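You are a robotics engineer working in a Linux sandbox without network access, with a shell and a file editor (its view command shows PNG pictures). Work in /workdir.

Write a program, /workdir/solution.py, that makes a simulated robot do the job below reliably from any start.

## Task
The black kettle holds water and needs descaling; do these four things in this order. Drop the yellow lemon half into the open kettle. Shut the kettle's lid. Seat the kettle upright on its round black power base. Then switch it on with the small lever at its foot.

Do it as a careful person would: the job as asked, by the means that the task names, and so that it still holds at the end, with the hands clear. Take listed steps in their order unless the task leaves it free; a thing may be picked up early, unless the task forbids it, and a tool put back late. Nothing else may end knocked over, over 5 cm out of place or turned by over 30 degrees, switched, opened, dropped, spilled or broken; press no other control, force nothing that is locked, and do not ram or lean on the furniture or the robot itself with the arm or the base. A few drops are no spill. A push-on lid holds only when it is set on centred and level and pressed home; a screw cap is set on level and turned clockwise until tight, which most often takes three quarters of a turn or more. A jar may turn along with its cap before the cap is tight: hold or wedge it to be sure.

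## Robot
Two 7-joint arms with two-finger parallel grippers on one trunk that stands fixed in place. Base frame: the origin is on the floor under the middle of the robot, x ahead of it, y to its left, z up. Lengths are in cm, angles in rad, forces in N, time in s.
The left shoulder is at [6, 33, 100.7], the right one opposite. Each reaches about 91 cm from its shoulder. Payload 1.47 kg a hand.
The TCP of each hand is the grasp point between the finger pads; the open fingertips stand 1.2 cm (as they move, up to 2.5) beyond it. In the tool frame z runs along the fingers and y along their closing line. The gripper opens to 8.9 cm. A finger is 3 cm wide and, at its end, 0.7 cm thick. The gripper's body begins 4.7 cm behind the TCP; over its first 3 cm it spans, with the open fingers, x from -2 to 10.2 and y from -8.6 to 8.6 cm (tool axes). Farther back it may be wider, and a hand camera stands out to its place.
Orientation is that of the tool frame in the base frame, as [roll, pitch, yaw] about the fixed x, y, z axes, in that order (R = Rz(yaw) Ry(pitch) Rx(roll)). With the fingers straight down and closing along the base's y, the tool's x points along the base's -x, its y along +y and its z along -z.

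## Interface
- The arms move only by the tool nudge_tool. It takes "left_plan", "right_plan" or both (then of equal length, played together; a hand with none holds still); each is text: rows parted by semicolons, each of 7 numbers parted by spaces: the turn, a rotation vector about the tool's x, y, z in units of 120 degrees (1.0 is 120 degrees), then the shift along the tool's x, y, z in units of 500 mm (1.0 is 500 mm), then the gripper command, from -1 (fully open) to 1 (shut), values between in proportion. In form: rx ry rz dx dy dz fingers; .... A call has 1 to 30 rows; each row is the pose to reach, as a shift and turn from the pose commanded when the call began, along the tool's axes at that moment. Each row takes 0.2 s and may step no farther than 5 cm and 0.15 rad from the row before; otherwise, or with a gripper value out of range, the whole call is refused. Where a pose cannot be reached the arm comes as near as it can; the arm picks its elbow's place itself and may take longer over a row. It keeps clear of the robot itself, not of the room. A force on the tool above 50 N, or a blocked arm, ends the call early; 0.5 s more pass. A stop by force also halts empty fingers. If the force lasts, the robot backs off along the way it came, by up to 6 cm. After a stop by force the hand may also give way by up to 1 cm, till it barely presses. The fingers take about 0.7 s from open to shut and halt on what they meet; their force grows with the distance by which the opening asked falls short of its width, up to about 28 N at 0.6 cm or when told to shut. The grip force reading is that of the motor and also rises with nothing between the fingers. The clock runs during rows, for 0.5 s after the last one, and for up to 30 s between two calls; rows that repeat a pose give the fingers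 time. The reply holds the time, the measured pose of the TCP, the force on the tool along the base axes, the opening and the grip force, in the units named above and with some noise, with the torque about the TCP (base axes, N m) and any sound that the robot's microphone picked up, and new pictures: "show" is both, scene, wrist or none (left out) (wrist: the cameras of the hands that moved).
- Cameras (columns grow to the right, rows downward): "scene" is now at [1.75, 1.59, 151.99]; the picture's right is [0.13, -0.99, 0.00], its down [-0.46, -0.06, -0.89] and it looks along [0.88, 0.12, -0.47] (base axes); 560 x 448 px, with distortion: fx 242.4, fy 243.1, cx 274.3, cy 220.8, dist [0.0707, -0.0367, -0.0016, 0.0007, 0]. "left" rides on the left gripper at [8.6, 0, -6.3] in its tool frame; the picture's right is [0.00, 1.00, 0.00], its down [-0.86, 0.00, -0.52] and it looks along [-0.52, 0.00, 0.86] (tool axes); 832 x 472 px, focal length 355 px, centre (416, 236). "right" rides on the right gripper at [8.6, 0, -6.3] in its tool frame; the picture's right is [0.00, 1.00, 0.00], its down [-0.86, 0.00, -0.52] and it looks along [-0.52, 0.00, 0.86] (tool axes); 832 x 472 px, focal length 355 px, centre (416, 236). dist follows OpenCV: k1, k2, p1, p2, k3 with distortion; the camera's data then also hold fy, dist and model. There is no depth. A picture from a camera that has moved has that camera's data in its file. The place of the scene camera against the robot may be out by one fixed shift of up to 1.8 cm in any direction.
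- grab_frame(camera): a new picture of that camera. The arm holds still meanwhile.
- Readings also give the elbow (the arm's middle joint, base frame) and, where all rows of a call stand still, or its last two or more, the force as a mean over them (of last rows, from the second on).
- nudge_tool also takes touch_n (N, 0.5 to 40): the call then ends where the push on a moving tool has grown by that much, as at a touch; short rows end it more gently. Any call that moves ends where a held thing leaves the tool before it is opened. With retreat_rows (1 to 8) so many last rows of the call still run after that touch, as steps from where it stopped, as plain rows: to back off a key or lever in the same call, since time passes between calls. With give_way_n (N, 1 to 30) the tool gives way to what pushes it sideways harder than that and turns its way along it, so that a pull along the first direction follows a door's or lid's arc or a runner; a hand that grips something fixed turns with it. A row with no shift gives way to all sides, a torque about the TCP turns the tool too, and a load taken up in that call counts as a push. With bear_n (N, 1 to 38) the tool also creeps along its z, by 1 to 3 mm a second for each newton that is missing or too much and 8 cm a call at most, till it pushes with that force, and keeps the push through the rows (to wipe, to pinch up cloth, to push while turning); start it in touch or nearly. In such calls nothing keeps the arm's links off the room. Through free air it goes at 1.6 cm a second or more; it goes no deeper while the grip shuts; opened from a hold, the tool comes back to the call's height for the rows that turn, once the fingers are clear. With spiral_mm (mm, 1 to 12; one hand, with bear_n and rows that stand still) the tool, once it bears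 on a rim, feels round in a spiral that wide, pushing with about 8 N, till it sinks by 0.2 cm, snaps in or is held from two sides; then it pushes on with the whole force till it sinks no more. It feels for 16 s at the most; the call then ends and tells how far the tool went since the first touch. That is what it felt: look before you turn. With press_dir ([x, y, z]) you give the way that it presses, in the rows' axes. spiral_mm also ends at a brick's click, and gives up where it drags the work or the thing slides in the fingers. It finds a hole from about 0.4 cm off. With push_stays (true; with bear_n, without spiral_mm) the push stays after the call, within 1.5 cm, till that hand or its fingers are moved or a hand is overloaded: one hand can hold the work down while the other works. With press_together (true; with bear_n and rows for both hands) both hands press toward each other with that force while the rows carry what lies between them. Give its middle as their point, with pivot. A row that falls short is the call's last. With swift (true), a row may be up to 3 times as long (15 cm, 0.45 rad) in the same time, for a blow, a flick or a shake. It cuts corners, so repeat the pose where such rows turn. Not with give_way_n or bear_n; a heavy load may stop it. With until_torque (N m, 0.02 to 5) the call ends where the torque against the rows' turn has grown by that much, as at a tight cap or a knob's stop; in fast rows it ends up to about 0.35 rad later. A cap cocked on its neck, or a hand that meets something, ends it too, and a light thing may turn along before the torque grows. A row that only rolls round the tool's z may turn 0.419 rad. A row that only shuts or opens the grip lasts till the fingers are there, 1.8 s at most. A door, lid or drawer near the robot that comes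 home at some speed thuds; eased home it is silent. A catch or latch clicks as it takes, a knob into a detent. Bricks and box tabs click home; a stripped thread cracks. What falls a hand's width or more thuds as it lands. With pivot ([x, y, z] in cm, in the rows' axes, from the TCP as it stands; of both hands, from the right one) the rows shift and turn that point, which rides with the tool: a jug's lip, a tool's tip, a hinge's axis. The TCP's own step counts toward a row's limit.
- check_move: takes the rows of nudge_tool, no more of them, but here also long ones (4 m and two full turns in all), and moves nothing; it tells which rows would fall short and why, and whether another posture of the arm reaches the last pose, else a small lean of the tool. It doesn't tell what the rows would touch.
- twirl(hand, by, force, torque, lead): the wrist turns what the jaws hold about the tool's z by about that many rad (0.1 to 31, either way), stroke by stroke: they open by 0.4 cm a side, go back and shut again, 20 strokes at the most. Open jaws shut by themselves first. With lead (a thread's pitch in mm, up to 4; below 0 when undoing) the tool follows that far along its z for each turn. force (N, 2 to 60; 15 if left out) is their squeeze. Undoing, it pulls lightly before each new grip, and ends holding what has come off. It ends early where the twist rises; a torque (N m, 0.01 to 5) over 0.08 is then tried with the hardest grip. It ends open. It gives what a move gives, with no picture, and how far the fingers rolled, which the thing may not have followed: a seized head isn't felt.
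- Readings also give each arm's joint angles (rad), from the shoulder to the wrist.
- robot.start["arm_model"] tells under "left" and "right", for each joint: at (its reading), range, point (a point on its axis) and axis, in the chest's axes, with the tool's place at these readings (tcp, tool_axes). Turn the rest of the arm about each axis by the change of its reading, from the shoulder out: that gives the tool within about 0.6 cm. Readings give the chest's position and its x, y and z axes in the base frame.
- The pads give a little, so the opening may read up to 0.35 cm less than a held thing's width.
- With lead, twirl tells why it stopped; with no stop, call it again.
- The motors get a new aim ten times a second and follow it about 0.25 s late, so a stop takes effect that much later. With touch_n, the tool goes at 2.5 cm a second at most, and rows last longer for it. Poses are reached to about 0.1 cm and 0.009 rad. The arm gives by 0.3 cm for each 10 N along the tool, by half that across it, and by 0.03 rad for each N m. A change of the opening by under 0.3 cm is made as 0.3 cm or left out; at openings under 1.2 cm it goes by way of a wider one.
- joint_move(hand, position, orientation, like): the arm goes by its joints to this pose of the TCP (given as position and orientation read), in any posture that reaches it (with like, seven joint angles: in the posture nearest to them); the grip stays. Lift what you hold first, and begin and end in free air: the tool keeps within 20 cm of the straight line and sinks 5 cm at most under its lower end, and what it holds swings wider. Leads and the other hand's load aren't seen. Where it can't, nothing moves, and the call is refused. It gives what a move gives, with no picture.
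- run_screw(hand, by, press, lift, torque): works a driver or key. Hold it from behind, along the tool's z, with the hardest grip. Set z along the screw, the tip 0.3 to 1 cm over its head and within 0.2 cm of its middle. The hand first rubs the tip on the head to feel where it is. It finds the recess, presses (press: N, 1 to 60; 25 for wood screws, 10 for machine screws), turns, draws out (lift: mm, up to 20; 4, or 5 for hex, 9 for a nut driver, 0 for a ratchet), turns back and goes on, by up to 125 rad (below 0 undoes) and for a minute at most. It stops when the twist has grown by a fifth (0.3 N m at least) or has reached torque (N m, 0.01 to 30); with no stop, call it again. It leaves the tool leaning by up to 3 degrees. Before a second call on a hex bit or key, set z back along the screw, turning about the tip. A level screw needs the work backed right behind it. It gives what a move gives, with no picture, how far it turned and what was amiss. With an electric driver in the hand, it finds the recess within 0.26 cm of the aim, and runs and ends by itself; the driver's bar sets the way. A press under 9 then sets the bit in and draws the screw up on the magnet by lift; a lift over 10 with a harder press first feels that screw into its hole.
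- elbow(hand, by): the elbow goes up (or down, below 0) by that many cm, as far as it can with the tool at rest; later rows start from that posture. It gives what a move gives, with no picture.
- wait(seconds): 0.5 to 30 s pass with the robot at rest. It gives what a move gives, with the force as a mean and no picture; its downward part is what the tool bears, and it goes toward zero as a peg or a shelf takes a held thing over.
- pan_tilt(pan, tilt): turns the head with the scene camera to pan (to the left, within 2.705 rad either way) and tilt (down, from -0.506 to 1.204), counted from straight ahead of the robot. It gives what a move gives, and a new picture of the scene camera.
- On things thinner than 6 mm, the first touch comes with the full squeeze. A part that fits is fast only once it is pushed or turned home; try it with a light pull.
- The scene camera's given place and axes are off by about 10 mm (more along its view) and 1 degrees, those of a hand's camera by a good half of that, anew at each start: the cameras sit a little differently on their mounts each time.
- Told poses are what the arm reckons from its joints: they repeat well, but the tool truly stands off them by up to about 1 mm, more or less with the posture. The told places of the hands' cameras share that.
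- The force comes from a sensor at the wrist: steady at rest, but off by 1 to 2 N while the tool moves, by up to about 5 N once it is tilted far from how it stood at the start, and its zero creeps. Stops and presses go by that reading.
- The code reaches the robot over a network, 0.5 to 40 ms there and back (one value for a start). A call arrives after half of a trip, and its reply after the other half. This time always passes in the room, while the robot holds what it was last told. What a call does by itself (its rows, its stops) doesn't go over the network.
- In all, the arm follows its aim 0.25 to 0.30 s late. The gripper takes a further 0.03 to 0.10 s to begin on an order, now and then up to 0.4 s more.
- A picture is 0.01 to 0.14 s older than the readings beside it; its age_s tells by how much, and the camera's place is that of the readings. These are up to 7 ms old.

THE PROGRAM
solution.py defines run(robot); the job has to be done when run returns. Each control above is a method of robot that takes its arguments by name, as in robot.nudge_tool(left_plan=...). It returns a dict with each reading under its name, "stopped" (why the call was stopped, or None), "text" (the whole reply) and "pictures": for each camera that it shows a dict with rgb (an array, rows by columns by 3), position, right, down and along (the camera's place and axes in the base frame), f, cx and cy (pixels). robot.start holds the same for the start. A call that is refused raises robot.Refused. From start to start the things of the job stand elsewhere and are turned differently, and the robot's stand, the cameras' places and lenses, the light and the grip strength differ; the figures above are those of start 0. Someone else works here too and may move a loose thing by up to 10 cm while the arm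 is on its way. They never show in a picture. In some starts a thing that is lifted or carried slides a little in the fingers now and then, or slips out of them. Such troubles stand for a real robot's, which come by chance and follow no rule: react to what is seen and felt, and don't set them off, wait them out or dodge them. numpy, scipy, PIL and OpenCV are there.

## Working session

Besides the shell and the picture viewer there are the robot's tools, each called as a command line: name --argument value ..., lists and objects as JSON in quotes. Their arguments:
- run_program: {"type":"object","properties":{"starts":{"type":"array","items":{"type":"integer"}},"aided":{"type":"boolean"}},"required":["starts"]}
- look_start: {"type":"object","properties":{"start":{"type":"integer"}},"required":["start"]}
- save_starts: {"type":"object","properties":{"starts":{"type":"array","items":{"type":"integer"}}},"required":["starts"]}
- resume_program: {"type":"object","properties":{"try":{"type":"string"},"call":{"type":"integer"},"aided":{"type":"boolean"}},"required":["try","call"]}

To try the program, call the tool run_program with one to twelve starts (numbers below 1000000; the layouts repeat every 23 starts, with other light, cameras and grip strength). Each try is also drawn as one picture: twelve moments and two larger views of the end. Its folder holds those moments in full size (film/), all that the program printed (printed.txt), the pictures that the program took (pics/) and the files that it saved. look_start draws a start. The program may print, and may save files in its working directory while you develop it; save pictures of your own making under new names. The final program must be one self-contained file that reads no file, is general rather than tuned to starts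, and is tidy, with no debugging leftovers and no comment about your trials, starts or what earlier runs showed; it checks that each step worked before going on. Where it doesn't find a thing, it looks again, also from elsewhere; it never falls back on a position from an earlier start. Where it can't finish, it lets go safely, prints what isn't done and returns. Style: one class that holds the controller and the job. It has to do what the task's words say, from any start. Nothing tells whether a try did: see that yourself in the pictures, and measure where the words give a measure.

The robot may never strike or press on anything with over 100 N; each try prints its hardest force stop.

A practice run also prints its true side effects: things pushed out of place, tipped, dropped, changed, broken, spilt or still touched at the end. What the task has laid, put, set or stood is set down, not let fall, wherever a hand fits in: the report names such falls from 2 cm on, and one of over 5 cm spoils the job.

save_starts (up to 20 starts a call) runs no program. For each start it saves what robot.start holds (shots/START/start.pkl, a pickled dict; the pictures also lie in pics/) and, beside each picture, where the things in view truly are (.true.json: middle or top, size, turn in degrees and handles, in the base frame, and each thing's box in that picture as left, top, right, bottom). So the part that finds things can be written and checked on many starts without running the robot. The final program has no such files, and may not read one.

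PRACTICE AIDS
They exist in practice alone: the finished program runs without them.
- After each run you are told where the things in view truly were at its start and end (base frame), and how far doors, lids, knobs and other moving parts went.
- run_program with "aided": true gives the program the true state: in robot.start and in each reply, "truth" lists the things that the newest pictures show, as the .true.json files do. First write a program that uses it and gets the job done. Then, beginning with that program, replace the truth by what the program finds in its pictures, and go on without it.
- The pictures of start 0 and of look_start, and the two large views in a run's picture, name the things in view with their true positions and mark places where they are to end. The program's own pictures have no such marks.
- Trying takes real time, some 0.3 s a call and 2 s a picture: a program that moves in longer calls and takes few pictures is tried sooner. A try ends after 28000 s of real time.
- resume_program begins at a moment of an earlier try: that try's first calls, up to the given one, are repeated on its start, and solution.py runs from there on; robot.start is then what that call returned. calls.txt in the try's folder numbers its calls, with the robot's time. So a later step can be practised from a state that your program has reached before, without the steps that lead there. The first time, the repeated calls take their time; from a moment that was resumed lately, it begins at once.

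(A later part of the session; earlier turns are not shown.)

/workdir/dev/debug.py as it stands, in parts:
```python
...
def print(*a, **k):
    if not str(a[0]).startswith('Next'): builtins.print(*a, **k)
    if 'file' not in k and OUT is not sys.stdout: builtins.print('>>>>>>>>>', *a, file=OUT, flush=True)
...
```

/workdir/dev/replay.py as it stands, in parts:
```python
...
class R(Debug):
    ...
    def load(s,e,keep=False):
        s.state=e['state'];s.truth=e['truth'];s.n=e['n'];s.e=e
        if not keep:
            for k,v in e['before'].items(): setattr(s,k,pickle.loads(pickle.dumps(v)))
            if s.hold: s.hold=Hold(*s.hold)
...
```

```bash
cd /workdir && ls; ls runs 2>/dev/null | tail -20; for s in 47 71; do d=$(ls -d */022_start$s 2>/dev/null); echo "== $d"; cut -c1-220 $d/trace.txt | head -90; done
```

```text
dev
pics
runs
shots
solution.py
src
src_v1
src_v2
start0
019_start32
019_start33
019_start34
019_start48
019_start49
020_start46
020_start50
020_start51
020_start52
020_start54
020_start55
021_start55
022_start47
022_start53
022_start56
022_start57
022_start71
022_start72
022_start73
022_start74
== runs/022_start47
 15    16 look  K87/44(-0.4 0.2 z0.0 y1 t0.0/0) B86/45(-0.2 0.1) C57[22.73  5.03 91.   -0.78] K87(-0.4 0.2 z0.0 y1 t0.0/0) B85(-0.2 0.1) C57/57[22.71  5.03 91.   -0.78]
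 15    16 lid 0.80
>>>>>>>>> Next: drop the lemon into the kettle.
 15    16 == approach take_route left 1.7 [0.38 0.29 0.24 0.55 0.03 0.99]
 20    25 look  K86(0.1 0.2 z-0.0 y1 t0.0/0) B83(0.0 -0.1) L80(0.0 -0.1)
 24    28 look  K82(0.1 0.1 z-0.0 y0 t0.0/0) B83(0.1 -0.2) L79(0.0 -0.1)
 26    34 grip 4.8 5.4 [0.4, -1.0, 0.2] [0.15, 0.03, 0.09]
 28    37 == approach drop_route left 0.8 [0.17 0.39 0.   0.23 0.01 0.44]
 29    38 heard: thud
 29    38 STOP stopped (left hand): the held thing left the tool; the commanded pose is now the measured  [0.1, -0.8, 3.2] [-0.5, 0.3, 0.2]
>>>>>>>>> Setback: stopped (left hand): the held thing left the tool; the commanded pose is now the measured one.
 36    43 look  K88(0.1 -0.0 z0.0 y-0 t0.0/0) B86(0.1 -0.2)
 36    43 lid 0.90
>>>>>>>>> Next: drop the lemon into the kettle.
 36    43 == approach take_route left 0.2 [0.25 0.5  0.35 0.46 0.   0.4 ]
 41    49 look  K86(0.1 0.1 z-0.0 y0 t0.0/0) B84(0.1 -0.2) L41/41(-0.6 -0.5)
 45    52 look  K85(0.1 0.0 z-0.0 y0 t0.0/0) B83(0.1 -0.2) L30/31(-0.4 -0.4)
 47    58 grip 4.8 5.12 [0.4, 0.0, 0.7] [0.11, 0.04, 0.0]
 49    61 == approach drop_route left 0.8 [0.17 0.39 0.   0.18 0.78 0.99]
 54    64 look  K88(0.1 0.0 z0.0 y0 t0.0/0) B87(0.0 -0.3)
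 58    66 look  K88(0.1 -0.0 z0.0 y0 t0.0/0) B86(-0.0 -0.2)
 62    69 look  K87(0.1 -0.1 z-0.0 y-0 t0.0/0) B86(0.0 -0.2)
 63    71 heard: thud
 67    72 look  K86(0.1 -0.0 z0.0 y-0 t0.0/0) B86(-0.0 -0.2)
 67    72 inside True
 76    81 look  K87(0.1 0.0 z-0.0 y-0 t0.0/0) B84(0.1 -0.2)
 76    81 lid 0.91
>>>>>>>>> Next: shut the lid.
 76    81 == approach lid_route right 0.4 [0.58 0.34 0.53 0.9  0.29 0.65]
 82    92 look  K86(0.0 0.0 z-0.0 y-0 t0.0/0) B85(0.1 -0.1)
 86    94 look  K86(-0.0 0.0 z0.0 y-0 t0.0/0) B89(0.1 0.1)
 87    99 heard: click
 95   106 look  K82(0.0 0.0 z0.0 y-0 t0.0/0) B86(0.1 -0.1)
 95   106 lid 0.09
>>>>>>>>> Next: seat the kettle on its base.
 95   106 == approach seat_route(None,) right 1.8 [0.95 0.91 0.51 0.43 0.2  0.84]
107   124 look  K76(-0.0 -0.0 z0.0 y-1 t0.0/0) B84(0.0 -0.0)
111   126 look  K74(-0.0 -0.0 z-0.0 y-1 t0.0/0) B83(0.0 0.0)
113   132 grip 0.0 4.95 [-0.1, -1.5, 0.0] [-1.03, 0.6, -0.15]
118   137 look  K67(-0.6 -0.0 z0.1 y1 t2.5/3) B81(-0.0 0.0)
122   138 look  K73(-0.3 0.0 z0.1 y-0 t2.1/2) B82(0.0 0.0)
126   148 look  K69(0.0 -0.0 z0.1 y-1 t0.8/1) B80(-0.1 0.0)
126   148 #### fault [ 1.    1.   -0.39 -0.39 -0.39 -0.39  1.    1.    1.    1.    1.    1.    1.  ]
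127   153 STOP stopped in row 7 (right hand): the force on the tool changed by as much as was asked; the  [1.6, -1.2, 1.7] [0.1, 1.2, -8.6]
128   155 STOP stopped in row 7 (right hand): the force on the tool changed by as much as was asked; the  [1.8, -1.2, 1.7] [-2.4, -1.3, -3.3]
>>>>>>>>> Setback: stopped in row 7 (right hand): the force on the tool changed by as much as was asked; the commanded pose now lies on the row's line, as far along as the tool got.
135   165 STOP stopped (right hand): the force on the tool passed its limit at 50 N (the readings are fro [1.8, -0.6, 1.8] [0.0, 0.8, -0.5]
>>>>>>>>> Setback: stopped (right hand): the force on the tool passed its limit at 50 N (the readings are from after the stop); the commanded pose is now the measured one.
136   166 STOP stopped (right hand): the force on the tool passed its limit at 64 N (the readings are fro [2.6, -1.4, 0.7] [0.0, -0.5, 0.1]
>>>>>>>>> Setback: stopped (right hand): the force on the tool passed its limit at 64 N (the readings are from after the stop); the commanded pose is now the measured one.
137   167 STOP stopped (right hand): the force on the tool passed its limit at 67 N (the readings are fro [1.0, -1.9, 1.3] [-1.6, 2.3, 2.5]
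>>>>>>>>> Setback: stopped (right hand): the force on the tool passed its limit at 67 N (the readings are from after the stop); the commanded pose is now the measured one.
138   169 STOP stopped (right hand): the force on the tool passed its limit at 56 N (the readings are fro [1.4, -1.3, 1.3] [-1.1, -0.6, 5.0]
>>>>>>>>> Setback: stopped (right hand): the force on the tool passed its limit at 56 N (the readings are from after the stop); the commanded pose is now the measured one.
141   174 heard: thud, click, thud, thud
147   178 look  K19/33MISS B80(-0.0 -0.2)
156   190 look  K9/34MISS B77(-0.0 -0.2)
164   200 look  K6/28MISS B71(-0.0 -0.3)
172   210 look  K20/20MISS B80(-0.0 -0.1)
>>>>>>>>> Setback: the kettle is not to be seen.
176   214 look  K20/27MISS B79(-0.0 -0.1)
186   227 look  K8/41MISS B77(-0.0 -0.2)
194   238 look  K7/28MISS B70(-0.0 -0.2)
202   250 look  K19/22MISS B79(0.0 -0.1)
>>>>>>>>> Setback: the kettle is not to be seen.
206   254 look  K20/33MISS B80(0.0 -0.2)
215   268 look  K13/34MISS B80(-0.0 -0.2)
223   279 look  K8/32MISS B71(-0.0 -0.2)
231   287 look  K18/32MISS B80(-0.0 -0.1)
>>>>>>>>> Setback: the kettle is not to be seen.
235   290 look  K18/37MISS B80(-0.0 -0.1)
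245   302 look  K8/38MISS B78(-0.0 -0.2)
253   312 look  K10/28MISS B71(-0.0 -0.2)
261   322 look  K19/35MISS B80(-0.0 -0.1)
>>>>>>>>> Setback: the kettle is not to be seen.
265   326 look  K18/26MISS B80(-0.0 -0.1)
275   340 look  K8/36MISS B77(-0.0 -0.2)
283   351 look  K9/28MISS B73(-0.1 -0.1)
291   363 look  K19/39MISS B80(0.0 -0.1)
>>>>>>>>> Setback: the kettle is not to be seen.
295   366 look  K20/30MISS B80(-0.0 -0.1)
304   380 look  K9/33MISS B80(-0.1 -0.2)
312   389 look  K8/27MISS B69(-0.1 -0.2)
320   399 look  K18/36MISS B81(-0.0 -0.1)
>>>>>>>>> Setback: the kettle is not to be seen.
324   402 look  K20/26MISS B79(-0.0 -0.1)
334   414 look  K11/38MISS B78(-0.0 -0.2)
342   423 look  K7/27MISS B67/72(-0.1 -0.1)
351   435 look  K20/33MISS B80(0.0 -0.1)
>>>>>>>>> Setback: the kettle is not to be seen.
== runs/022_start71
 12    12 look  K81/40(-0.4 0.5 z-0.0 y0 t0.0/0) B84/33(-0.3 0.4) C54[ 46.97 -19.78  90.99  -0.  ] K83(-0.3 0.4 z-0.0 y0 t0.0/0) B84(-0.3 0.4) C55/54[ 47.06 -19.85  90.99  -0.  ]
 12    12 lid 0.88
>>>>>>>>> Next: drop the lemon into the kettle.
 12    12 == approach take_route left 0.1 [0.25 0.5  0.84 0.56 0.   0.98]
 17    22 look  K84(-0.0 0.3 z-0.0 y-0 t0.0/0) B82(-0.1 0.3) L80(-0.1 0.2)
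 21    24 look  K84(-0.1 0.2 z-0.0 y-1 t0.0/0) B82(-0.1 0.2) L75(-0.0 0.1)
 24    31 grip 4.8 5.43 [0.1, 0.3, 1.1] [0.04, 0.01, 0.02]
 26    35 == approach drop_route left 0.7 [0.28 0.36 0.   0.11 0.12 0.8 ]
 41    49 look  K85(-0.1 0.2 z0.0 y-0 t0.0/0) B84(-0.1 0.1)
 45    51 look  K83(-0.0 0.3 z-0.0 y0 t0.0/0) B85(-0.1 0.1)
 49    55 look  K83(-0.0 0.2 z-0.0 y0 t0.0/0) B84(-0.1 0.2)
 50    57 heard: thud
 54    58 look  K84(-0.0 0.2 z-0.0 y0 t0.0/0) B85(-0.1 0.2)
 54    58 inside True
 63    67 look  K84(-0.0 0.2 z0.0 y-0 t0.0/0) B84(-0.0 0.2)
 63    67 lid 0.91
>>>>>>>>> Next: shut the lid.
 63    67 == approach lid_route right 0.8 [0.48 0.44 0.34 0.33 0.07 0.88]
 71    78 look  K82(0.0 0.2 z0.0 y-1 t0.0/0) B86(-0.1 0.1)
 75    80 look  K82(0.1 0.0 z0.0 y-0 t0.0/0) B83(-0.0 0.1)
 76    85 heard: click
 86    96 look  K82(-0.0 0.1 z0.0 y-1 t0.0/0) B83(0.0 0.1)
 86    96 lid 0.06
>>>>>>>>> Next: seat the kettle on its base.
 86    96 == approach seat_route(None,) right 0.8 [1.   0.53 0.16 0.48 0.05 0.38]
 98   112 look  K82(-0.1 0.1 z0.0 y-0 t0.0/0) B79(-0.1 0.2)
102   114 look  K76(-0.0 0.0 z-0.0 y-0 t0.0/0) B76(-0.1 0.1)
104   119 grip 0.0 4.93 [-0.5, 1.0, -2.8] [-0.83, -0.35, -0.2]
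109   124 look  K74(-0.1 0.1 z0.1 y-1 t0.9/1) B75(-0.1 0.1)
113   127 look  K72(0.0 -0.0 z0.0 y-1 t0.2/1) B37/51(-2.0 0.4)
113   127 #### fault [ 1.    1.    1.    1.    1.   -0.25 -0.25 -0.25 -0.25  1.    1.    1.    1.  ]
114   131 STOP stopped in row 6 (right hand): the force on the tool changed by as much as was asked; the  [-0.6, 0.6, 0.0] [-1.0, 1.3, -4.5]
>>>>>>>>> Setback: stopped in row 6 (right hand): the force on the tool changed by as much as was asked; the commanded pose now lies on the row's line, as far along as the tool got.
119   138 STOP stopped (right hand): the force on the tool passed its limit at 68 N (the readings are fro [-0.8, 0.7, 0.3] [-2.4, 3.1, -4.1]
>>>>>>>>> Setback: stopped (right hand): the force on the tool passed its limit at 68 N (the readings are from after the stop); the commanded pose is now the measured one.
130   150 look  K8/30MISS B70(-0.0 0.1)
138   161 look  K9/24MISS B71(-0.0 0.1)
146   173 look  K11/36MISS B62/63(-0.0 -0.0)
154   184 look  K10/45MISS B69(-0.1 0.1)
>>>>>>>>> Setback: the kettle is not to be seen.
158   187 look  K8/26MISS B70(-0.1 0.1)
167   199 look  K10/24MISS B71(-0.0 0.1)
175   209 look  K11/33MISS B62/62(0.0 -0.1)
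184   220 look  K10/47MISS B69(-0.1 0.1)
>>>>>>>>> Setback: the kettle is not to be seen.
188   223 look  K7/41MISS B69(-0.1 0.1)
197   235 look  K11/22MISS B71(-0.0 0.1)
205   244 look  K11/36MISS B62/62(0.0 -0.0)
213   253 look  K8/50MISS B68(-0.0 0.1)
>>>>>>>>> Setback: the kettle is not to be seen.
217   257 look  K12/26MISS B69(-0.0 0.1)
226   270 look  K11/21MISS B70(-0.0 0.1)
234   280 look  K10/35MISS B63/62(-0.0 -0.0)
243   294 look  K9/49MISS B69(-0.1 0.1)
>>>>>>>>> Setback: the kettle is not to be seen.
247   298 look  K9/31MISS B70(-0.1 0.1)
256   310 look  K9/22MISS B56/30(-0.1 0.1)
264   322 look  K10/35MISS B62/61(-0.0 -0.0)
272   333 look  K10/33MISS B70(-0.1 0.1)
>>>>>>>>> Setback: the kettle is not to be seen.
276   337 look  K10/31MISS B71(-0.1 0.1)
285   350 look  K10/18MISS B71(-0.0 0.1)
293   361 look  K11/36MISS B62/63(-0.0 -0.0)
301   371 look  K10/31MISS B71(-0.0 0.1)
>>>>>>>>> Setback: the kettle is not to be seen.
305   374 look  K10/30MISS B71(-0.1 0.1)
314   388 look  K12/25MISS B71(-0.1 0.1)
322   400 look  K10/37MISS B64/63(-0.0 -0.0)
330   411 look  K11/30MISS B69(-0.0 0.1)
>>>>>>>>> Setback: the kettle is not to be seen.
334   414 look  K7/30MISS B71(-0.1 0.1)
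344   426 look  K9/22MISS B71(-0.0 0.1)
352   435 look  K11/37MISS B64/61(-0.0 -0.0)
360   445 look  K10/43MISS B70(-0.1 0.1)
>>>>>>>>> Setback: the kettle is not to be seen.
364   448 look  K9/27MISS B70(-0.1 0.1)
373   460 look  K13/20MISS B71(-0.0 0.1)
381   470 look  K11/32MISS B61/63(0.0 -0.1)
389   480 look  K10/46MISS B70(-0.0 0.1)
>>>>>>>>> Setback: the kettle is not to be seen.
393   483 look  K8/28MISS B69(-0.0 0.1)
402   494 look  K11/22MISS B72(-0.0 0.1)
410   504 look  K9/33MISS B60/60(-0.0 -0.0)
418   514 look  K8/44MISS B70(-0.1 0.1)
>>>>>>>>> Setback: the kettle is not to be seen.
422   518 look  K11/51MISS B69(-0.1 0.1)
431   528 look  K11/23MISS B56/26(-0.1 0.0)
439   537 look  K9/36MISS B64/63(0.0 -0.0)
448   547 look  K9/30MISS B68(-0.1 0.1)
>>>>>>>>> Setback: the kettle is not to be seen.
```

```bash
cd /workdir && for s in 74 56; do d=runs/022_start$s; echo "== $d"; sed -n '/seat the kettle/,$p' $d/trace.txt | cut -c1-200 | head -60; done
```

```text
== runs/022_start74
>>>>>>>>> Next: seat the kettle on its base.
 81    96 == approach seat_route(None,) right 1.7 [0.37 0.97 0.51 0.71 0.36 0.83]
 91   108 look  K60/61(0.1 0.1 z0.0 y-0 t0.0/0) B78(0.1 -0.0)
 95   112 look  K63/57(0.1 0.1 z0.0 y0 t0.0/0) B77(0.1 0.0)
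 98   122 grip 0.0 4.79 [0.7, 1.8, -0.4] [1.14, 0.13, 0.02]
103   127 look  K65(0.2 -0.2 z0.2 y-0 t1.7/3) B79(0.0 0.0)
108   134 look  K60(-0.1 -0.1 z0.1 y-1 t0.4/2) B77(0.0 0.1)
108   134 #### fault [ 1.    1.    1.   -0.35 -0.35 -0.35 -0.35  1.    1.    1.    1.    1.    1.    1.    1.  ]
109   136 STOP stopped in row 4 (right hand): the force on the tool changed by as much as was asked; the  [0.1, 0.2, 0.3] [-0.6, 0.9, -4.1]
>>>>>>>>> Setback: stopped in row 4 (right hand): the force on the tool changed by as much as was asked; the commanded pose now lies on the row's line, as far along as the tool got.
123   152 look  K9/82(0.0 -0.1 z-0.0 y-0 t0.0/0) B76(0.1 -0.1)
123   152 lid 0.08
>>>>>>>>> Next: seat the kettle on its base.
123   152 == approach seat_route(None,) left 1.7 [0.74 0.23 0.75 0.65 0.65 0.86]
131   163 look  K81(-0.0 -0.2 z0.0 y-1 t0.0/0) B77(0.2 -0.1)
135   165 look  K81(-0.1 -0.2 z0.0 y-1 t0.0/0) B77(0.2 -0.1)
137   172 grip 0.0 4.93 [-1.5, 2.8, 0.0] [0.83, 1.0, 0.09]
142   177 look  K80(0.0 -0.1 z0.0 y1 t0.9/1) B76(0.2 -0.1)
147   186 look  K77(0.0 0.0 z-0.0 y0 t0.6/0) B72(0.1 -0.1)
148   195 STOP stopped in row 15 (left hand): the force on the tool changed by as much as was asked; the  [0.3, 0.7, -14.0] [0.2, 0.3, -0.6]
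151   216 STOP stopped in row 25 (left hand): the force on the tool changed by as much as was asked; the  [0.9, 0.4, -10.0] [0.0, -0.1, -0.5]
>>>>>>>>> Setback: stopped in row 15 (left hand): the force on the tool changed by as much as was asked; the commanded pose now lies on the row's line, as far along as the tool got.
165   233 look  K81(-0.1 -0.1 z0.0 y0 t0.0/0) B77(0.0 -0.1)
165   233 lid 0.09
>>>>>>>>> Next: seat the kettle on its base.
165   233 == approach seat_route(None,) left 1.5 [0.57 0.38 0.62 0.65 0.03 0.17]
173   245 look  K82(-0.1 -0.1 z0.0 y-0 t0.0/0) B78(0.2 -0.1)
177   247 look  K82(-0.2 -0.1 z-0.0 y-0 t0.0/0) B78(0.2 -0.1)
179   253 grip 0.0 4.87 [-0.9, 2.1, 0.0] [0.8, 0.93, 0.04]
184   258 look  K83(0.1 -0.2 z0.1 y-0 t1.3/1) B77(0.2 -0.0)
189   267 look  K79(0.1 0.1 z-0.0 y1 t0.4/0) B73(0.1 -0.1)
190   276 STOP stopped in row 14 (left hand): the force on the tool changed by as much as was asked; the  [0.1, 0.5, -14.0] [-0.2, 0.2, -0.5]
193   297 STOP stopped in row 25 (left hand): the force on the tool changed by as much as was asked; the  [-0.8, 0.4, -8.9] [0.4, -0.2, -0.4]
>>>>>>>>> Setback: stopped in row 14 (left hand): the force on the tool changed by as much as was asked; the commanded pose now lies on the row's line, as far along as the tool got.
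207   314 look  K80(-0.1 -0.1 z-0.0 y-1 t0.0/0) B77(0.0 -0.1)
207   314 lid 0.10
>>>>>>>>> Next: seat the kettle on its base.
207   314 == approach seat_route(None,) left 1.8 [0.6  0.62 0.41 0.66 0.45 0.02]
214   325 look  K81(-0.1 -0.1 z0.0 y-1 t0.0/0) B78(0.2 -0.0)
218   327 look  K81(-0.2 -0.1 z-0.0 y-1 t0.0/0) B78(0.2 -0.1)
220   334 grip 0.0 4.87 [-1.4, 1.3, -1.7] [0.89, 0.99, 0.07]
225   339 look  K85(-0.0 -0.1 z0.1 y-0 t1.0/1) B77(0.2 -0.0)
230   348 look  K79(0.1 0.0 z0.0 y1 t0.0/1) B74(0.1 -0.0)
235   358 look  K82(0.1 0.1 z0.0 y1 t0.6/0) BMISS
237   363 STOP stopped in row 14 (left hand): the force on the tool changed by as much as was asked; the  [-1.5, -0.6, -5.4] [0.0, -0.1, 0.0]
251   380 look  K79(0.1 -0.1 z0.1 y-0 t0.3/0) B86(0.1 -0.0)
251   380 lid 0.05
>>>>>>>>> Next: switch the kettle on.
251   380 == approach lever_route left 0.4 [0.34 0.05 0.76 0.59 0.77 0.06]
259   390 look  K78(-0.0 -0.1 z0.0 y-1 t0.4/0) B86(0.1 -0.0)
263   392 look  K79(-0.0 -0.1 z-0.0 y-1 t0.2/0) B84(0.1 -0.1)
264   398 heard: click
264   398 STOP stopped in row 21 (left hand): the force on the tool changed by as much as was asked; the  [0.2, 0.1, 1.3] [-0.1, -0.1, -0.2]
269   401 look  K75(-0.0 -0.1 z-0.0 y-1 t0.2/0) B56/86(0.0 0.0)
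269   401 lamp 175
278   411 look  K76(-0.1 -0.2 z0.0 y-0 t0.4/0) B87(0.0 -0.0)
278   411 lid 0.04
>>>>>>>>> Done.
278   411 end cpu 57
== runs/022_start56
>>>>>>>>> Next: seat the kettle on its base.
122   153 == approach seat_route(None,) right 1.0 [0.56 0.55 0.7  0.4  0.71 0.25]
133   168 look  K78(0.1 -0.0 z0.0 y0 t0.0/0) B81(0.2 -0.1)
137   170 look  K82(0.0 -0.0 z-0.0 y0 t0.0/0) B80(0.1 -0.1)
139   176 grip 0.0 4.8 [-0.8, -2.7, 1.3] [-1.09, 0.16, 0.11]
144   180 look  K75(0.1 0.1 z0.0 y-0 t1.0/1) B80(0.0 -0.1)
144   180 #### fault [ 1.    1.    1.    1.   -0.36 -0.36 -0.36  1.    1.    1.    1.    1.    1.    1.  ]
145   183 STOP stopped in row 5 (right hand): the force on the tool changed by as much as was asked; the  [3.3, -0.9, 1.6] [-1.0, -0.1, -12.9]
146   184 STOP stopped in row 2 (right hand): the force on the tool changed by as much as was asked; the  [3.1, -0.8, 1.4] [-1.6, -1.2, -12.5]
147   190 STOP stopped in row 24 (right hand): the force on the tool changed by as much as was asked; the [3.0, -0.9, 1.3] [-0.8, -1.4, -0.9]
>>>>>>>>> Setback: stopped in row 2 (right hand): the force on the tool changed by as much as was asked; the commanded pose now lies on the row's line, as far along as the tool got.
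162   208 look  K82(0.0 -0.0 z0.0 y-0 t0.0/0) B80(0.0 -0.1)
162   208 lid 0.02
>>>>>>>>> Next: seat the kettle on its base.
162   208 == approach seat_route(None,) right 1.0 [0.59 0.6  0.49 0.41 0.47 0.93]
173   221 look  K80(0.0 -0.1 z0.0 y0 t0.0/0) B78(0.1 -0.1)
177   223 look  K79(0.0 -0.1 z-0.0 y0 t0.0/0) B78(0.1 -0.1)
179   229 grip 0.0 4.8 [-1.3, -3.5, 2.0] [-1.02, 0.27, 0.14]
184   234 look  K74(0.1 0.0 z0.0 y0 t0.6/1) B80(0.0 -0.1)
188   241 look  K75(0.1 -0.2 z0.1 y0 t0.4/1) B73(0.1 -0.1)
193   250 look  K81(0.1 0.0 z0.1 y-0 t1.1/1) BMISS
195   254 STOP stopped in row 8 (right hand): the force on the tool changed by as much as was asked; the  [3.1, -0.8, 1.2] [-1.1, -2.1, -6.9]
214   276 look  K86(0.1 -1.0 z-0.2 y-1 t5.1/5) B86(0.1 -0.0)
214   276 lid 0.01
>>>>>>>>> Next: seat the kettle on its base.
214   276 == approach seat_route(np.float64(-1.193741205011489),) right 2.8 [0.68 0.34 0.01 0.5  0.51 0.42]
225   290 look  K85(0.0 -0.9 z-0.0 y-1 t4.9/5) B82(0.1 -0.1)
229   292 look  K80(-0.1 -0.8 z0.0 y-1 t4.4/5) B77(-0.0 -0.2)
232   299 grip 0.0 4.5 [-0.3, -3.7, 1.5] [-0.62, 0.71, 0.11]
237   302 look  K76(0.4 0.4 z0.4 y-2 t3.5/5) BMISS
241   304 look  K79(0.3 -0.2 z0.1 y-1 t1.0/2) BMISS
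245   311 look  K74(0.2 -0.3 z0.0 y-1 t0.4/1) BMISS
249   313 look  K78(0.2 -0.1 z0.1 y-1 t0.3/1) BMISS
253   316 look  K76(0.1 -0.2 z0.1 y-1 t0.6/1) BMISS
257   320 look  K79(-0.1 -0.2 z0.1 y-2 t2.0/2) BMISS
259   324 STOP stopped in row 9 (right hand): the force on the tool changed by as much as was asked; the  [2.8, -0.9, 1.2] [-1.6, 0.9, -8.4]
279   347 look  K85(0.3 -0.7 z-0.1 y-1 t3.1/2) B85(0.1 -0.1)
279   347 lid 0.01
>>>>>>>>> Next: seat the kettle on its base.
279   347 == approach seat_route(np.float64(-0.09209518881088785),) right 2.8 [0.59 0.34 0.04 0.5  0.53 0.93]
291   363 look  K86(0.3 -0.6 z0.0 y-0 t2.9/2) B81(0.1 -0.1)
295   365 look  K82(0.2 -0.6 z0.0 y-1 t3.0/2) B76(0.1 -0.2)
297   370 grip 0.0 4.4 [-0.4, -0.2, -4.6] [-0.88, 0.79, 0.09]
298   371 STOP stopped in row 3 (right hand): the force on the tool changed by as much as was asked; the  [3.0, -0.7, 1.4] [1.1, 0.4, -2.8]
>>>>>>>>> Setback: stopped in row 3 (right hand): the force on the tool changed by as much as was asked; the commanded pose now lies on the row's line, as far along as the tool got.
315   391 look  K85(0.1 -0.5 z-0.1 y-1 t1.3/0) B84(0.1 -0.1)
315   391 lid 0.01
>>>>>>>>> Next: switch the kettle on.
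315   391 == approach lever_route right 0.4 [0.66 0.33 0.48 0.02 0.81 0.71]
323   400 look  K82(-0.0 -0.3 z-0.1 y-1 t1.0/0) B82(-0.1 -0.1)
327   403 look  K81(-0.2 -0.2 z0.1 y-1 t0.7/0) B77(-0.1 0.0)
329   409 heard: click
334   412 look  K79(-0.3 -0.1 z0.0 y0 t0.6/0) B77(-0.1 -0.1)
334   412 lamp 165
343   422 look  K83(0.1 -0.5 z-0.0 y-1 t1.3/0) B78(0.1 -0.1)
343   422 lid 0.00
>>>>>>>>> Done.
343   422 end cpu 48
```

```bash
cd /workdir && cat dev/q1.py; python3 dev/q1.py 022_start47 124 140 right | cut -c1-220; python3 dev/q1.py 022_start71 111 122 right | cut -c1-220; cat dev/mkres.py; ls dev
```

```text
import pickle,sys,numpy as np
np.set_printoptions(precision=2, suppress=True, linewidth=190)
d=sys.argv[1]; lo,hi=int(sys.argv[2]),int(sys.argv[3]); h=sys.argv[4]
calls=pickle.load(open(f'runs/{d}/calls.pkl','rb')); log=pickle.load(open(f'runs/{d}/log.pkl','rb'))
L={e['n']:e for e in log}
for n,c,k,s in calls:
    if lo<=n<=hi:
        t={x['name']:x for x in s.get('truth') or []}
        kk=t.get('kettle',{}); b=t.get('kettle base',{})
        print(n,c,{a:b for a,b in k.items() if a in('touch_n','camera')},np.array(s[h+'_position']),np.array(s[h+'_orientation']),'F',s[h+'_ft_force'],'M',s[h+'_moment'],'K',kk.get('centre'),kk.get('yaw'),kk.get('tilt'),'B',b.get('top') or b.get('centre'))
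        if n in L: print('    before',{a:b for a,b in L[n]['before']['poses'].items() if a in('kettle','base')})
124 grab_frame {'camera': 'scene'} [ 59.8   -9.98 107.87] [-2.07 -0.89 -1.82] F [0.1, 0.8, -14.3] M [-1.33, 0.85, -0.12] K [64.7, -2.2, 105.3] -125.0 1 B [79.3, -13.0, 92.1]
125 grab_frame {'camera': 'left'} [ 59.8   -9.98 107.87] [-2.07 -0.89 -1.82] F [0.1, 0.8, -14.3] M [-1.33, 0.85, -0.12] K [64.7, -2.2, 105.3] -125.0 1 B [79.3, -13.0, 92.1]
126 grab_frame {'camera': 'right'} [ 59.8   -9.98 107.87] [-2.07 -0.89 -1.82] F [0.1, 0.8, -14.3] M [-1.33, 0.85, -0.12] K [64.7, -2.2, 105.3] -125.0 1 B [79.3, -13.0, 92.1]
    before {'kettle': array([67.05,  0.07, 95.6 , -2.23, -0.  , -0.01]), 'base': array([ 79.31, -12.97,  90.99,  -0.25,   0.  ,   0.  ])}
127 nudge_tool {'touch_n': np.float64(7.5)} [ 64.84 -15.55 107.22] [-2.08 -0.95 -1.89] F [0.1, 1.2, -8.6] M [-1.29, 0.8, -0.11] K [69.9, -8.2, 103.8] -129.0 5 B [79.3, -13.0, 92.1]
128 nudge_tool {'touch_n': np.float64(4.5)} [ 64.82 -15.63 106.3 ] [-2.09 -0.98 -1.87] F [-2.4, -1.3, -3.3] M [-0.99, 0.64, -0.09] K [70.0, -8.1, 103.2] -127.0 1 B [79.3, -13.0, 92.1]
129 nudge_tool {} [ 64.84 -15.54 106.1 ] [-2.1  -0.98 -1.86] F [0.3, 1.0, -4.6] M [-0.94, 0.57, -0.1] K [70.1, -8.0, 103.1] -127.0 1 B [79.3, -13.0, 92.1]
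130 nudge_tool {} [ 64.8  -15.6  106.01] [-2.09 -0.98 -1.87] F [-1.7, -0.2, 0.0] M [-0.83, 0.52, -0.04] K [70.0, -8.1, 103.1] -127.0 1 B [79.3, -13.0, 92.2]
131 nudge_tool {} [ 64.76 -15.48 106.04] [-2.07 -0.95 -1.88] F [-1.8, 0.5, -1.4] M [-0.09, -0.13, 0.06] K [70.2, -7.5, 103.1] -118.0 9 B [79.3, -13.0, 92.2]
132 nudge_tool {} [ 59.84 -11.07 107.78] [-2.08 -0.96 -1.87] F [1.1, 1.7, -9.1] M [-0.29, 0.17, -0.07] K [65.7, -5.1, 103.3] -121.0 18 B [79.3, -13.0, 92.1]
133 nudge_tool {} [ 56.17  -7.9  116.3 ] [-2.08 -0.95 -1.88] F [0.2, -0.6, -15.0] M [-0.19, 0.6, -0.17] K [58.6, -6.5, 109.8] -107.0 52 B [79.3, -13.0, 92.1]
134 joint_move {} [ 53.1  -13.53 110.07] [ 2.49 -1.12 -0.28] F [-5.3, -1.3, 18.7] M [0.7, -0.51, 0.1] K [58.4, -8.6, 105.3] -131.0 42 B [79.3, -13.0, 92.1]
135 joint_move {} [ 48.53 -20.7  105.85] [ 2.1  -0.52 -0.05] F [0.0, 0.8, -0.5] M [-0.13, -0.02, -0.03] K [56.5, -17.3, 100.8] -167.0 0 B [79.8, -13.2, 92.1]
136 joint_move {} [ 45.95 -24.9  106.56] [ 2.2  -0.37 -0.16] F [0.0, -0.5, 0.1] M [0.03, 0.04, -0.03] K [52.8, -20.6, 100.8] -163.0 0 B [79.8, -13.2, 92.1]
137 joint_move {} [ 44.63 -25.98 106.18] [ 2.4  -0.22 -0.15] F [-1.6, 2.3, 2.5] M [-0.05, -0.11, 0.09] K [52.1, -23.3, 100.8] -174.0 0 B [79.8, -13.2, 92.1]
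138 joint_move {} [ 44.01 -25.07 105.81] [ 2.6  -0.08 -0.1 ] F [-1.1, -0.6, 5.0] M [0.19, -0.5, -0.04] K [51.5, -23.1, 100.8] -175.0 0 B [79.8, -13.2, 92.1]
139 joint_move {} [ 43.19 -26.93 105.2 ] [3.13 0.04 0.05] F [-8.0, 6.4, 31.9] M [-0.06, -3.77, 0.76] K [51.6, -26.3, 100.7] -172.0 4 B [79.8, -13.2, 92.1]
140 joint_move {} [ 45.22 -29.68 105.36] [-2.61 -0.09  0.14] F [-2.5, 0.1, 2.1] M [-0.16, -0.41, -0.01] K [53.9, -30.3, 100.3] -179.0 11 B [79.8, -13.2, 92.1]
111 grab_frame {'camera': 'scene'} [ 62.65  -4.43 107.21] [-1.97 -0.97 -1.34] F [-0.1, 0.8, -17.3] M [-1.57, -0.35, -0.17] K [63.0, 4.7, 105.0] -95.0 1 B [79.2, -0.8, 92.1]
112 grab_frame {'camera': 'left'} [ 62.65  -4.43 107.21] [-1.97 -0.97 -1.34] F [-0.1, 0.8, -17.3] M [-1.57, -0.35, -0.17] K [63.0, 4.7, 105.0] -95.0 1 B [79.2, -0.8, 92.1]
113 grab_frame {'camera': 'right'} [ 62.65  -4.43 107.21] [-1.97 -0.97 -1.34] F [-0.1, 0.8, -17.3] M [-1.57, -0.35, -0.17] K [63.0, 4.7, 105.0] -95.0 1 B [79.2, -0.8, 92.1]
    before {'kettle': array([63.32,  7.83, 95.29, -1.66, -0.  , -0.  ]), 'base': array([79.09, -0.73, 91.  , -0.09, -0.  ,  0.  ])}
114 nudge_tool {'touch_n': np.float64(7.5)} [ 67.57  -7.49 107.37] [-1.98 -1.01 -1.36] F [-1.0, 1.3, -4.5] M [-0.59, -0.69, -0.13] K [67.8, 1.1, 103.5] -94.0 9 B [79.2, -0.8, 92.1]
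115 nudge_tool {} [ 67.46  -7.39 107.39] [-1.99 -1.   -1.34] F [-2.0, 3.1, -8.0] M [-0.14, -0.48, 0.06] K [67.9, 1.3, 103.2] -79.0 16 B [79.2, -0.8, 92.2]
116 nudge_tool {} [ 60.82  -6.58 108.61] [-2.   -1.01 -1.34] F [1.0, 1.0, -12.0] M [-0.5, -0.29, -0.31] K [62.9, 0.8, 103.7] -95.0 20 B [79.2, -0.8, 92.1]
117 nudge_tool {} [ 60.72  -6.48 108.93] [-1.99 -1.   -1.34] F [0.5, 1.5, -13.1] M [-0.58, -0.29, -0.31] K [62.4, 0.8, 103.9] -91.0 21 B [79.2, -0.8, 92.1]
118 nudge_tool {} [ 55.7   -5.96 116.7 ] [-1.98 -1.   -1.35] F [-0.2, 0.6, -18.4] M [-0.61, -0.32, -0.24] K [56.3, -2.8, 110.2] -76.0 46 B [79.2, -0.8, 92.1]
119 joint_move {} [ 54.41  -5.83 110.21] [ 2.8  -1.1   0.06] F [-2.4, 3.1, -4.1] M [-0.27, -0.4, -0.12] K [55.0, 1.7, 104.5] -96.0 66 B [79.2, -0.8, 92.1]
120 joint_move {} [ 55.91 -19.34 102.6 ] [ 2.41 -0.48  0.2 ] F [-0.5, 0.6, -0.3] M [-0.12, 0.0, -0.05] K [62.4, -6.2, 99.9] -150.0 96 B [79.2, -0.8, 92.1]
121 joint_move {} [ 54.91 -29.81 103.59] [ 2.56 -0.12  0.04] F [0.9, 0.7, 0.0] M [-0.07, 0.12, -0.07] K [60.8, -7.3, 99.4] -149.0 96 B [79.2, -0.8, 92.1]
122 joint_move {} [ 55.18 -36.64 112.33] [ 2.84 -0.16  0.05] F [0.4, 0.4, -0.3] M [-0.05, 0.05, -0.01] K [60.8, -7.3, 99.4] -149.0 96 B [79.2, -0.8, 92.7]
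# usage: mkres.py run n  -> prints code that restores the program's knowledge at look n of that run
exec(open('/workdir/dev/replay.py').read())
e=[x for x in logs(sys.argv[1]) if x['n']==int(sys.argv[2])][0]
r=R(); r.load(e); r.say=lambda *a:None; r.look(*e['names'])
print('KNOWN=dict(poses={%s},mounts=np.array(%r),mount_trust=np.array(%r),lid=%r)'%(','.join('%r:np.array(%r)'%(k,v.tolist()) for k,v in r.poses.items()),r.mounts.tolist(),r.mount_trust.tolist(),r.lid))
if r.hold: print('KNOWN["hold"]=Hold(%r,np.array(%r),np.array(%r));KNOWN["asked"]={%r:0.0,%r:OPEN}'%(r.hold.hand,r.hold.offset.tolist(),r.hold.axes.tolist(),r.hold.hand,OTHER[r.hold.hand]))
armfit.py
base.py
crops.py
debug.py
dims.pkl
e1.py
e10.py
e2.py
e3.py
e4.py
e5.py
e6.py
e7.py
e8.py
e9.py
ed.py
faults.py
fitdims.py
kin0.py
lib.py
mk.sh
mkres.py
mont.py
park.py
q1.py
q10.py
q11.py
q12.py
q13.py
q2.py
q3.py
q4.py
q5.py
q6.py
q7.py
q8.py
q9.py
rect.py
regress.py
replay.py
scenes.pkl
scenes.py
shape.py
summ.py
t1.py
t_arm.py
t_first.py
t_plan.py
t_see.py
x_cord.py
x_plough.py
x_rim.py
x_sw.py
x_touch.py
```

```bash
cd /workdir && python3 dev/q1.py 022_start74 146 152 left | cut -c1-220;  python3 dev/q1.py 022_start74 188 194 left | cut -c1-220; python3 dev/q1.py 022_start74 229 238 left | cut -c1-220; python3 - <<'E'
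import pickle,numpy as np
calls=pickle.load(open('runs/022_start74/calls.pkl','rb'))
for n,c,k,s in calls:
    if n in (143,147,148,149,150,151,189,190,230,231,232): print(n,c,k,s['left_joint angles'],s['clock'], s['stopped'])
E
sed -n 148p runs/022_start74/calls.txt | cut -c1-1500; python3 dev/q1.py 022_start56 296 300 right | cut -c1-220
```

```text
146 grab_frame {'camera': 'left'} [ 56.37   7.76 107.29] [-1.83 -1.    2.95] F [-0.1, 0.6, -14.3] M [0.53, 1.47, 0.05] K [65.1, 4.7, 105.1] 157.0 0 B [85.6, 1.4, 92.1]
147 grab_frame {'camera': 'right'} [ 56.37   7.76 107.29] [-1.83 -1.    2.95] F [-0.1, 0.6, -14.3] M [0.53, 1.47, 0.05] K [65.1, 4.7, 105.1] 157.0 0 B [85.6, 1.4, 92.1]
    before {'kettle': array([67.91,  3.61, 95.21,  2.75,  0.  ,  0.  ]), 'base': array([85.76,  1.35, 91.  , -0.1 , -0.  ,  0.  ])}
148 nudge_tool {'touch_n': np.float64(7.5)} [ 73.32   0.42 106.07] [-1.85 -1.   -2.86] F [0.3, 0.7, -14.0] M [-0.16, 1.54, -0.01] K [82.5, 1.5, 103.3] -177.0 1 B [85.6, 1.4, 92.1]
149 nudge_tool {'touch_n': np.float64(7.5)} [ 44.55  13.34 108.37] [-1.75 -0.99  2.56] F [0.1, 0.3, -14.0] M [0.99, 1.29, 0.04] K [52.1, 7.9, 105.6] 141.0 3 B [85.6, 1.4, 92.7]
150 nudge_tool {'touch_n': np.float64(7.5)} [ 44.45  13.42 107.33] [-1.81 -1.01  2.6 ] F [0.1, 0.6, -14.1] M [0.99, 1.27, 0.07] K [51.9, 7.9, 104.4] 139.0 2 B [85.6, 1.4, 92.7]
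151 nudge_tool {'touch_n': np.float64(10.1)} [ 44.2   13.55 103.77] [-1.81 -1.    2.6 ] F [0.9, 0.4, -10.0] M [0.79, 0.99, 0.08] K [51.6, 7.9, 101.0] 139.0 3 B [85.6, 1.4, 92.1]
152 nudge_tool {} [ 44.22  13.48 103.78] [-1.81 -1.    2.59] F [-2.1, 2.8, -4.3] M [0.87, 1.12, 0.13] K [51.6, 7.9, 101.0] 139.0 3 B [85.6, 1.4, 92.1]
188 grab_frame {'camera': 'left'} [ 56.46   8.04 107.11] [-1.93 -1.    3.02] F [0.3, 0.4, -14.4] M [0.52, 1.49, 0.0] K [65.1, 4.9, 105.0] 157.0 0 B [85.6, 1.4, 92.1]
189 grab_frame {'camera': 'right'} [ 56.46   8.04 107.11] [-1.93 -1.    3.02] F [0.3, 0.4, -14.4] M [0.52, 1.49, 0.0] K [65.1, 4.9, 105.0] 157.0 0 B [85.6, 1.4, 92.1]
    before {'kettle': array([68.02,  3.82, 95.18,  2.75,  0.01, -0.  ]), 'base': array([85.77,  1.37, 91.  , -0.1 , -0.  ,  0.  ])}
190 nudge_tool {'touch_n': np.float64(7.5)} [ 72.78   0.61 106.26] [-1.94 -1.   -2.82] F [0.1, 0.5, -14.0] M [-0.05, 1.58, -0.05] K [82.0, 1.3, 103.6] -179.0 1 B [85.6, 1.4, 92.1]
191 nudge_tool {'touch_n': np.float64(7.699999999999999)} [ 44.45  13.94 108.45] [-1.85 -0.99  2.61] F [0.3, 0.2, -14.3] M [0.97, 1.26, 0.01] K [51.8, 8.3, 105.9] 140.0 3 B [85.6, 1.4, 92.7]
192 nudge_tool {'touch_n': np.float64(7.699999999999999)} [ 44.2   14.   107.14] [-1.91 -1.    2.66] F [0.2, 0.5, -14.5] M [0.97, 1.24, 0.05] K [51.4, 8.2, 104.5] 138.0 1 B [85.6, 1.4, 92.7]
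193 nudge_tool {'touch_n': np.float64(10.3)} [ 44.04  14.14 103.46] [-1.91 -0.99  2.65] F [-0.8, 0.4, -8.9] M [0.89, 1.02, 0.07] K [51.2, 8.3, 100.9] 137.0 2 B [85.6, 1.4, 92.1]
194 nudge_tool {} [ 44.07  14.09 103.42] [-1.91 -0.98  2.65] F [-1.3, 1.8, -3.0] M [0.81, 0.88, 0.06] K [51.2, 8.2, 101.0] 137.0 2 B [85.6, 1.4, 92.1]
229 grab_frame {'camera': 'left'} [ 56.41   8.13 107.09] [-2.05 -0.97  3.12] F [0.0, 0.5, -14.4] M [0.52, 1.48, 0.05] K [65.1, 5.0, 105.0] 157.0 1 B [85.6, 1.4, 92.1]
230 grab_frame {'camera': 'right'} [ 56.41   8.13 107.09] [-2.05 -0.97  3.12] F [0.0, 0.5, -14.4] M [0.52, 1.48, 0.05] K [65.1, 5.0, 105.0] 157.0 1 B [85.6, 1.4, 92.1]
    before {'kettle': array([67.95,  3.9 , 95.23,  2.75,  0.  , -0.  ]), 'base': array([85.77,  1.37, 91.  , -0.09, -0.  ,  0.  ])}
231 nudge_tool {'touch_n': np.float64(7.5)} [ 73.29   0.34 106.18] [-2.08 -0.96 -2.71] F [0.0, 0.2, -14.2] M [-0.11, 1.57, 0.01] K [82.5, 1.1, 104.2] -179.0 0 B [85.6, 1.4, 92.1]
232 nudge_tool {'touch_n': np.float64(7.5)} [ 73.4    0.36 106.98] [-2.06 -0.97 -2.71] F [-0.1, 0.3, -14.4] M [-0.18, 1.57, 0.02] K [82.6, 1.4, 105.0] -177.0 0 B [85.6, 1.4, 92.1]
233 grab_frame {'camera': 'scene'} [ 73.4    0.36 106.98] [-2.06 -0.97 -2.71] F [-0.1, 0.3, -14.4] M [-0.18, 1.57, 0.02] K [82.6, 1.4, 105.0] -177.0 0 B [85.6, 1.4, 92.1]
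234 grab_frame {'camera': 'left'} [ 73.4    0.36 106.98] [-2.06 -0.97 -2.71] F [-0.1, 0.3, -14.4] M [-0.18, 1.57, 0.02] K [82.6, 1.4, 105.0] -177.0 0 B [85.6, 1.4, 92.1]
235 grab_frame {'camera': 'right'} [ 73.4    0.36 106.98] [-2.06 -0.97 -2.71] F [-0.1, 0.3, -14.4] M [-0.18, 1.57, 0.02] K [82.6, 1.4, 105.0] -177.0 0 B [85.6, 1.4, 92.1]
    before {'kettle': array([85.78,  1.48, 95.12, -3.09,  0.  ,  0.  ]), 'base': array([85.75,  1.36, 91.  , -0.09, -0.  ,  0.  ])}
236 nudge_tool {'touch_n': np.float64(7.5)} [ 73.24   0.33 105.88] [-2.04 -0.97 -2.74] F [-0.1, 0.1, -14.1] M [-0.09, 1.56, 0.03] K [82.5, 1.3, 103.8] -178.0 1 B [85.6, 1.4, 92.1]
237 nudge_tool {'touch_n': np.float64(10.2)} [ 73.05   0.2  104.35] [-2.04 -0.96 -2.75] F [-1.5, -0.6, -5.4] M [0.01, 1.23, 0.04] K [82.3, 1.2, 102.5] -177.0 1 B [85.6, 1.4, 92.1]
238 nudge_tool {} [ 73.06   0.18 104.35] [-2.03 -0.96 -2.76] F [-2.0, -1.5, -3.1] M [0.02, 1.17, -0.01] K [82.3, 1.3, 102.5] -177.0 1 B [85.6, 1.4, 92.1]
143 nudge_tool {'touch_n': np.float64(7.5)} [-0.813, 1.014, 1.319, 1.583, 0.471, 1.312, -2.306] 184.6 None
147 grab_frame {'camera': 'right'} [-0.803, 1.021, 1.325, 1.562, 0.473, 1.328, -2.3] 185.7 None
148 nudge_tool {'touch_n': np.float64(7.5)} [-0.417, 1.127, 1.187, 1.187, 0.492, 0.873, -2.199] 194.8 stopped in row 15 (left hand): the force on the tool changed by as much as was asked; the commanded pose now lies on the row's line, as far along as the tool got
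149 nudge_tool {'touch_n': np.float64(7.5)} [-1.005, 1.011, 1.431, 1.742, 0.422, 1.648, -2.356] 209.2 None
150 nudge_tool {'touch_n': np.float64(7.5)} [-0.998, 1.004, 1.417, 1.744, 0.4, 1.649, -2.353] 210.4 None
151 nudge_tool {'touch_n': np.float64(10.1)} [-0.998, 1.037, 1.375, 1.785, 0.356, 1.614, -2.416] 215.9 stopped in row 25 (left hand): the force on the tool changed by as much as was asked; the commanded pose now lies on the row's line, as far along as the tool got
189 grab_frame {'camera': 'right'} [-0.792, 0.995, 1.311, 1.539, 0.447, 1.349, -2.281] 266.9 None
190 nudge_tool {'touch_n': np.float64(7.5)} [-0.396, 1.11, 1.161, 1.14, 0.449, 0.946, -2.14] 275.9 stopped in row 14 (left hand): the force on the tool changed by as much as was asked; the commanded pose now lies on the row's line, as far along as the tool got
230 grab_frame {'camera': 'right'} [-0.819, 1.094, 1.442, 1.536, 0.237, 1.316, -2.155] 347.5 None
231 nudge_tool {'touch_n': np.float64(7.5)} [-0.379, 1.168, 1.255, 1.075, 0.201, 0.956, -1.997] 356.7 None
232 nudge_tool {'touch_n': np.float64(7.5)} [-0.386, 1.162, 1.265, 1.084, 0.213, 0.939, -1.993] 357.8 None
148 194.8 s nudge_tool
296 nudge_tool {'touch_n': 6} [ 83.42 -30.82 105.17] [-1.79 -0.99 -1.95] F [-0.9, -0.9, 1.6] M [0.14, 0.16, 0.15] K [88.0, -22.7, 102.7] -122.0 2 B [90.2, -20.8, 92.1]
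297 nudge_tool {} [ 83.46 -30.83 104.77] [-1.8  -1.02 -1.95] F [-0.4, -0.2, -4.6] M [-0.88, 0.79, 0.09] K [87.8, -22.6, 102.7] -120.0 4 B [90.2, -20.8, 92.1]
298 nudge_tool {'touch_n': np.float64(15.3)} [ 83.55 -30.97 105.64] [-1.8  -1.03 -1.95] F [1.1, 0.4, -2.8] M [-0.48, 0.41, 0.12] K [88.1, -23.1, 102.4] -123.0 0 B [90.2, -20.8, 92.1]
299 nudge_tool {} [ 83.45 -31.07 105.56] [-1.81 -1.04 -1.94] F [-2.1, -2.9, 4.8] M [-0.71, 0.71, 0.15] K [88.0, -23.1, 102.5] -122.0 1 B [90.2, -20.8, 92.1]
300 nudge_tool {} [ 83.47 -31.04 105.53] [-1.81 -1.04 -1.94] F [-0.7, -0.8, 1.6] M [0.15, 0.16, 0.12] K [88.2, -23.0, 102.4] -123.0 0 B [90.2, -20.8, 92.1]
```

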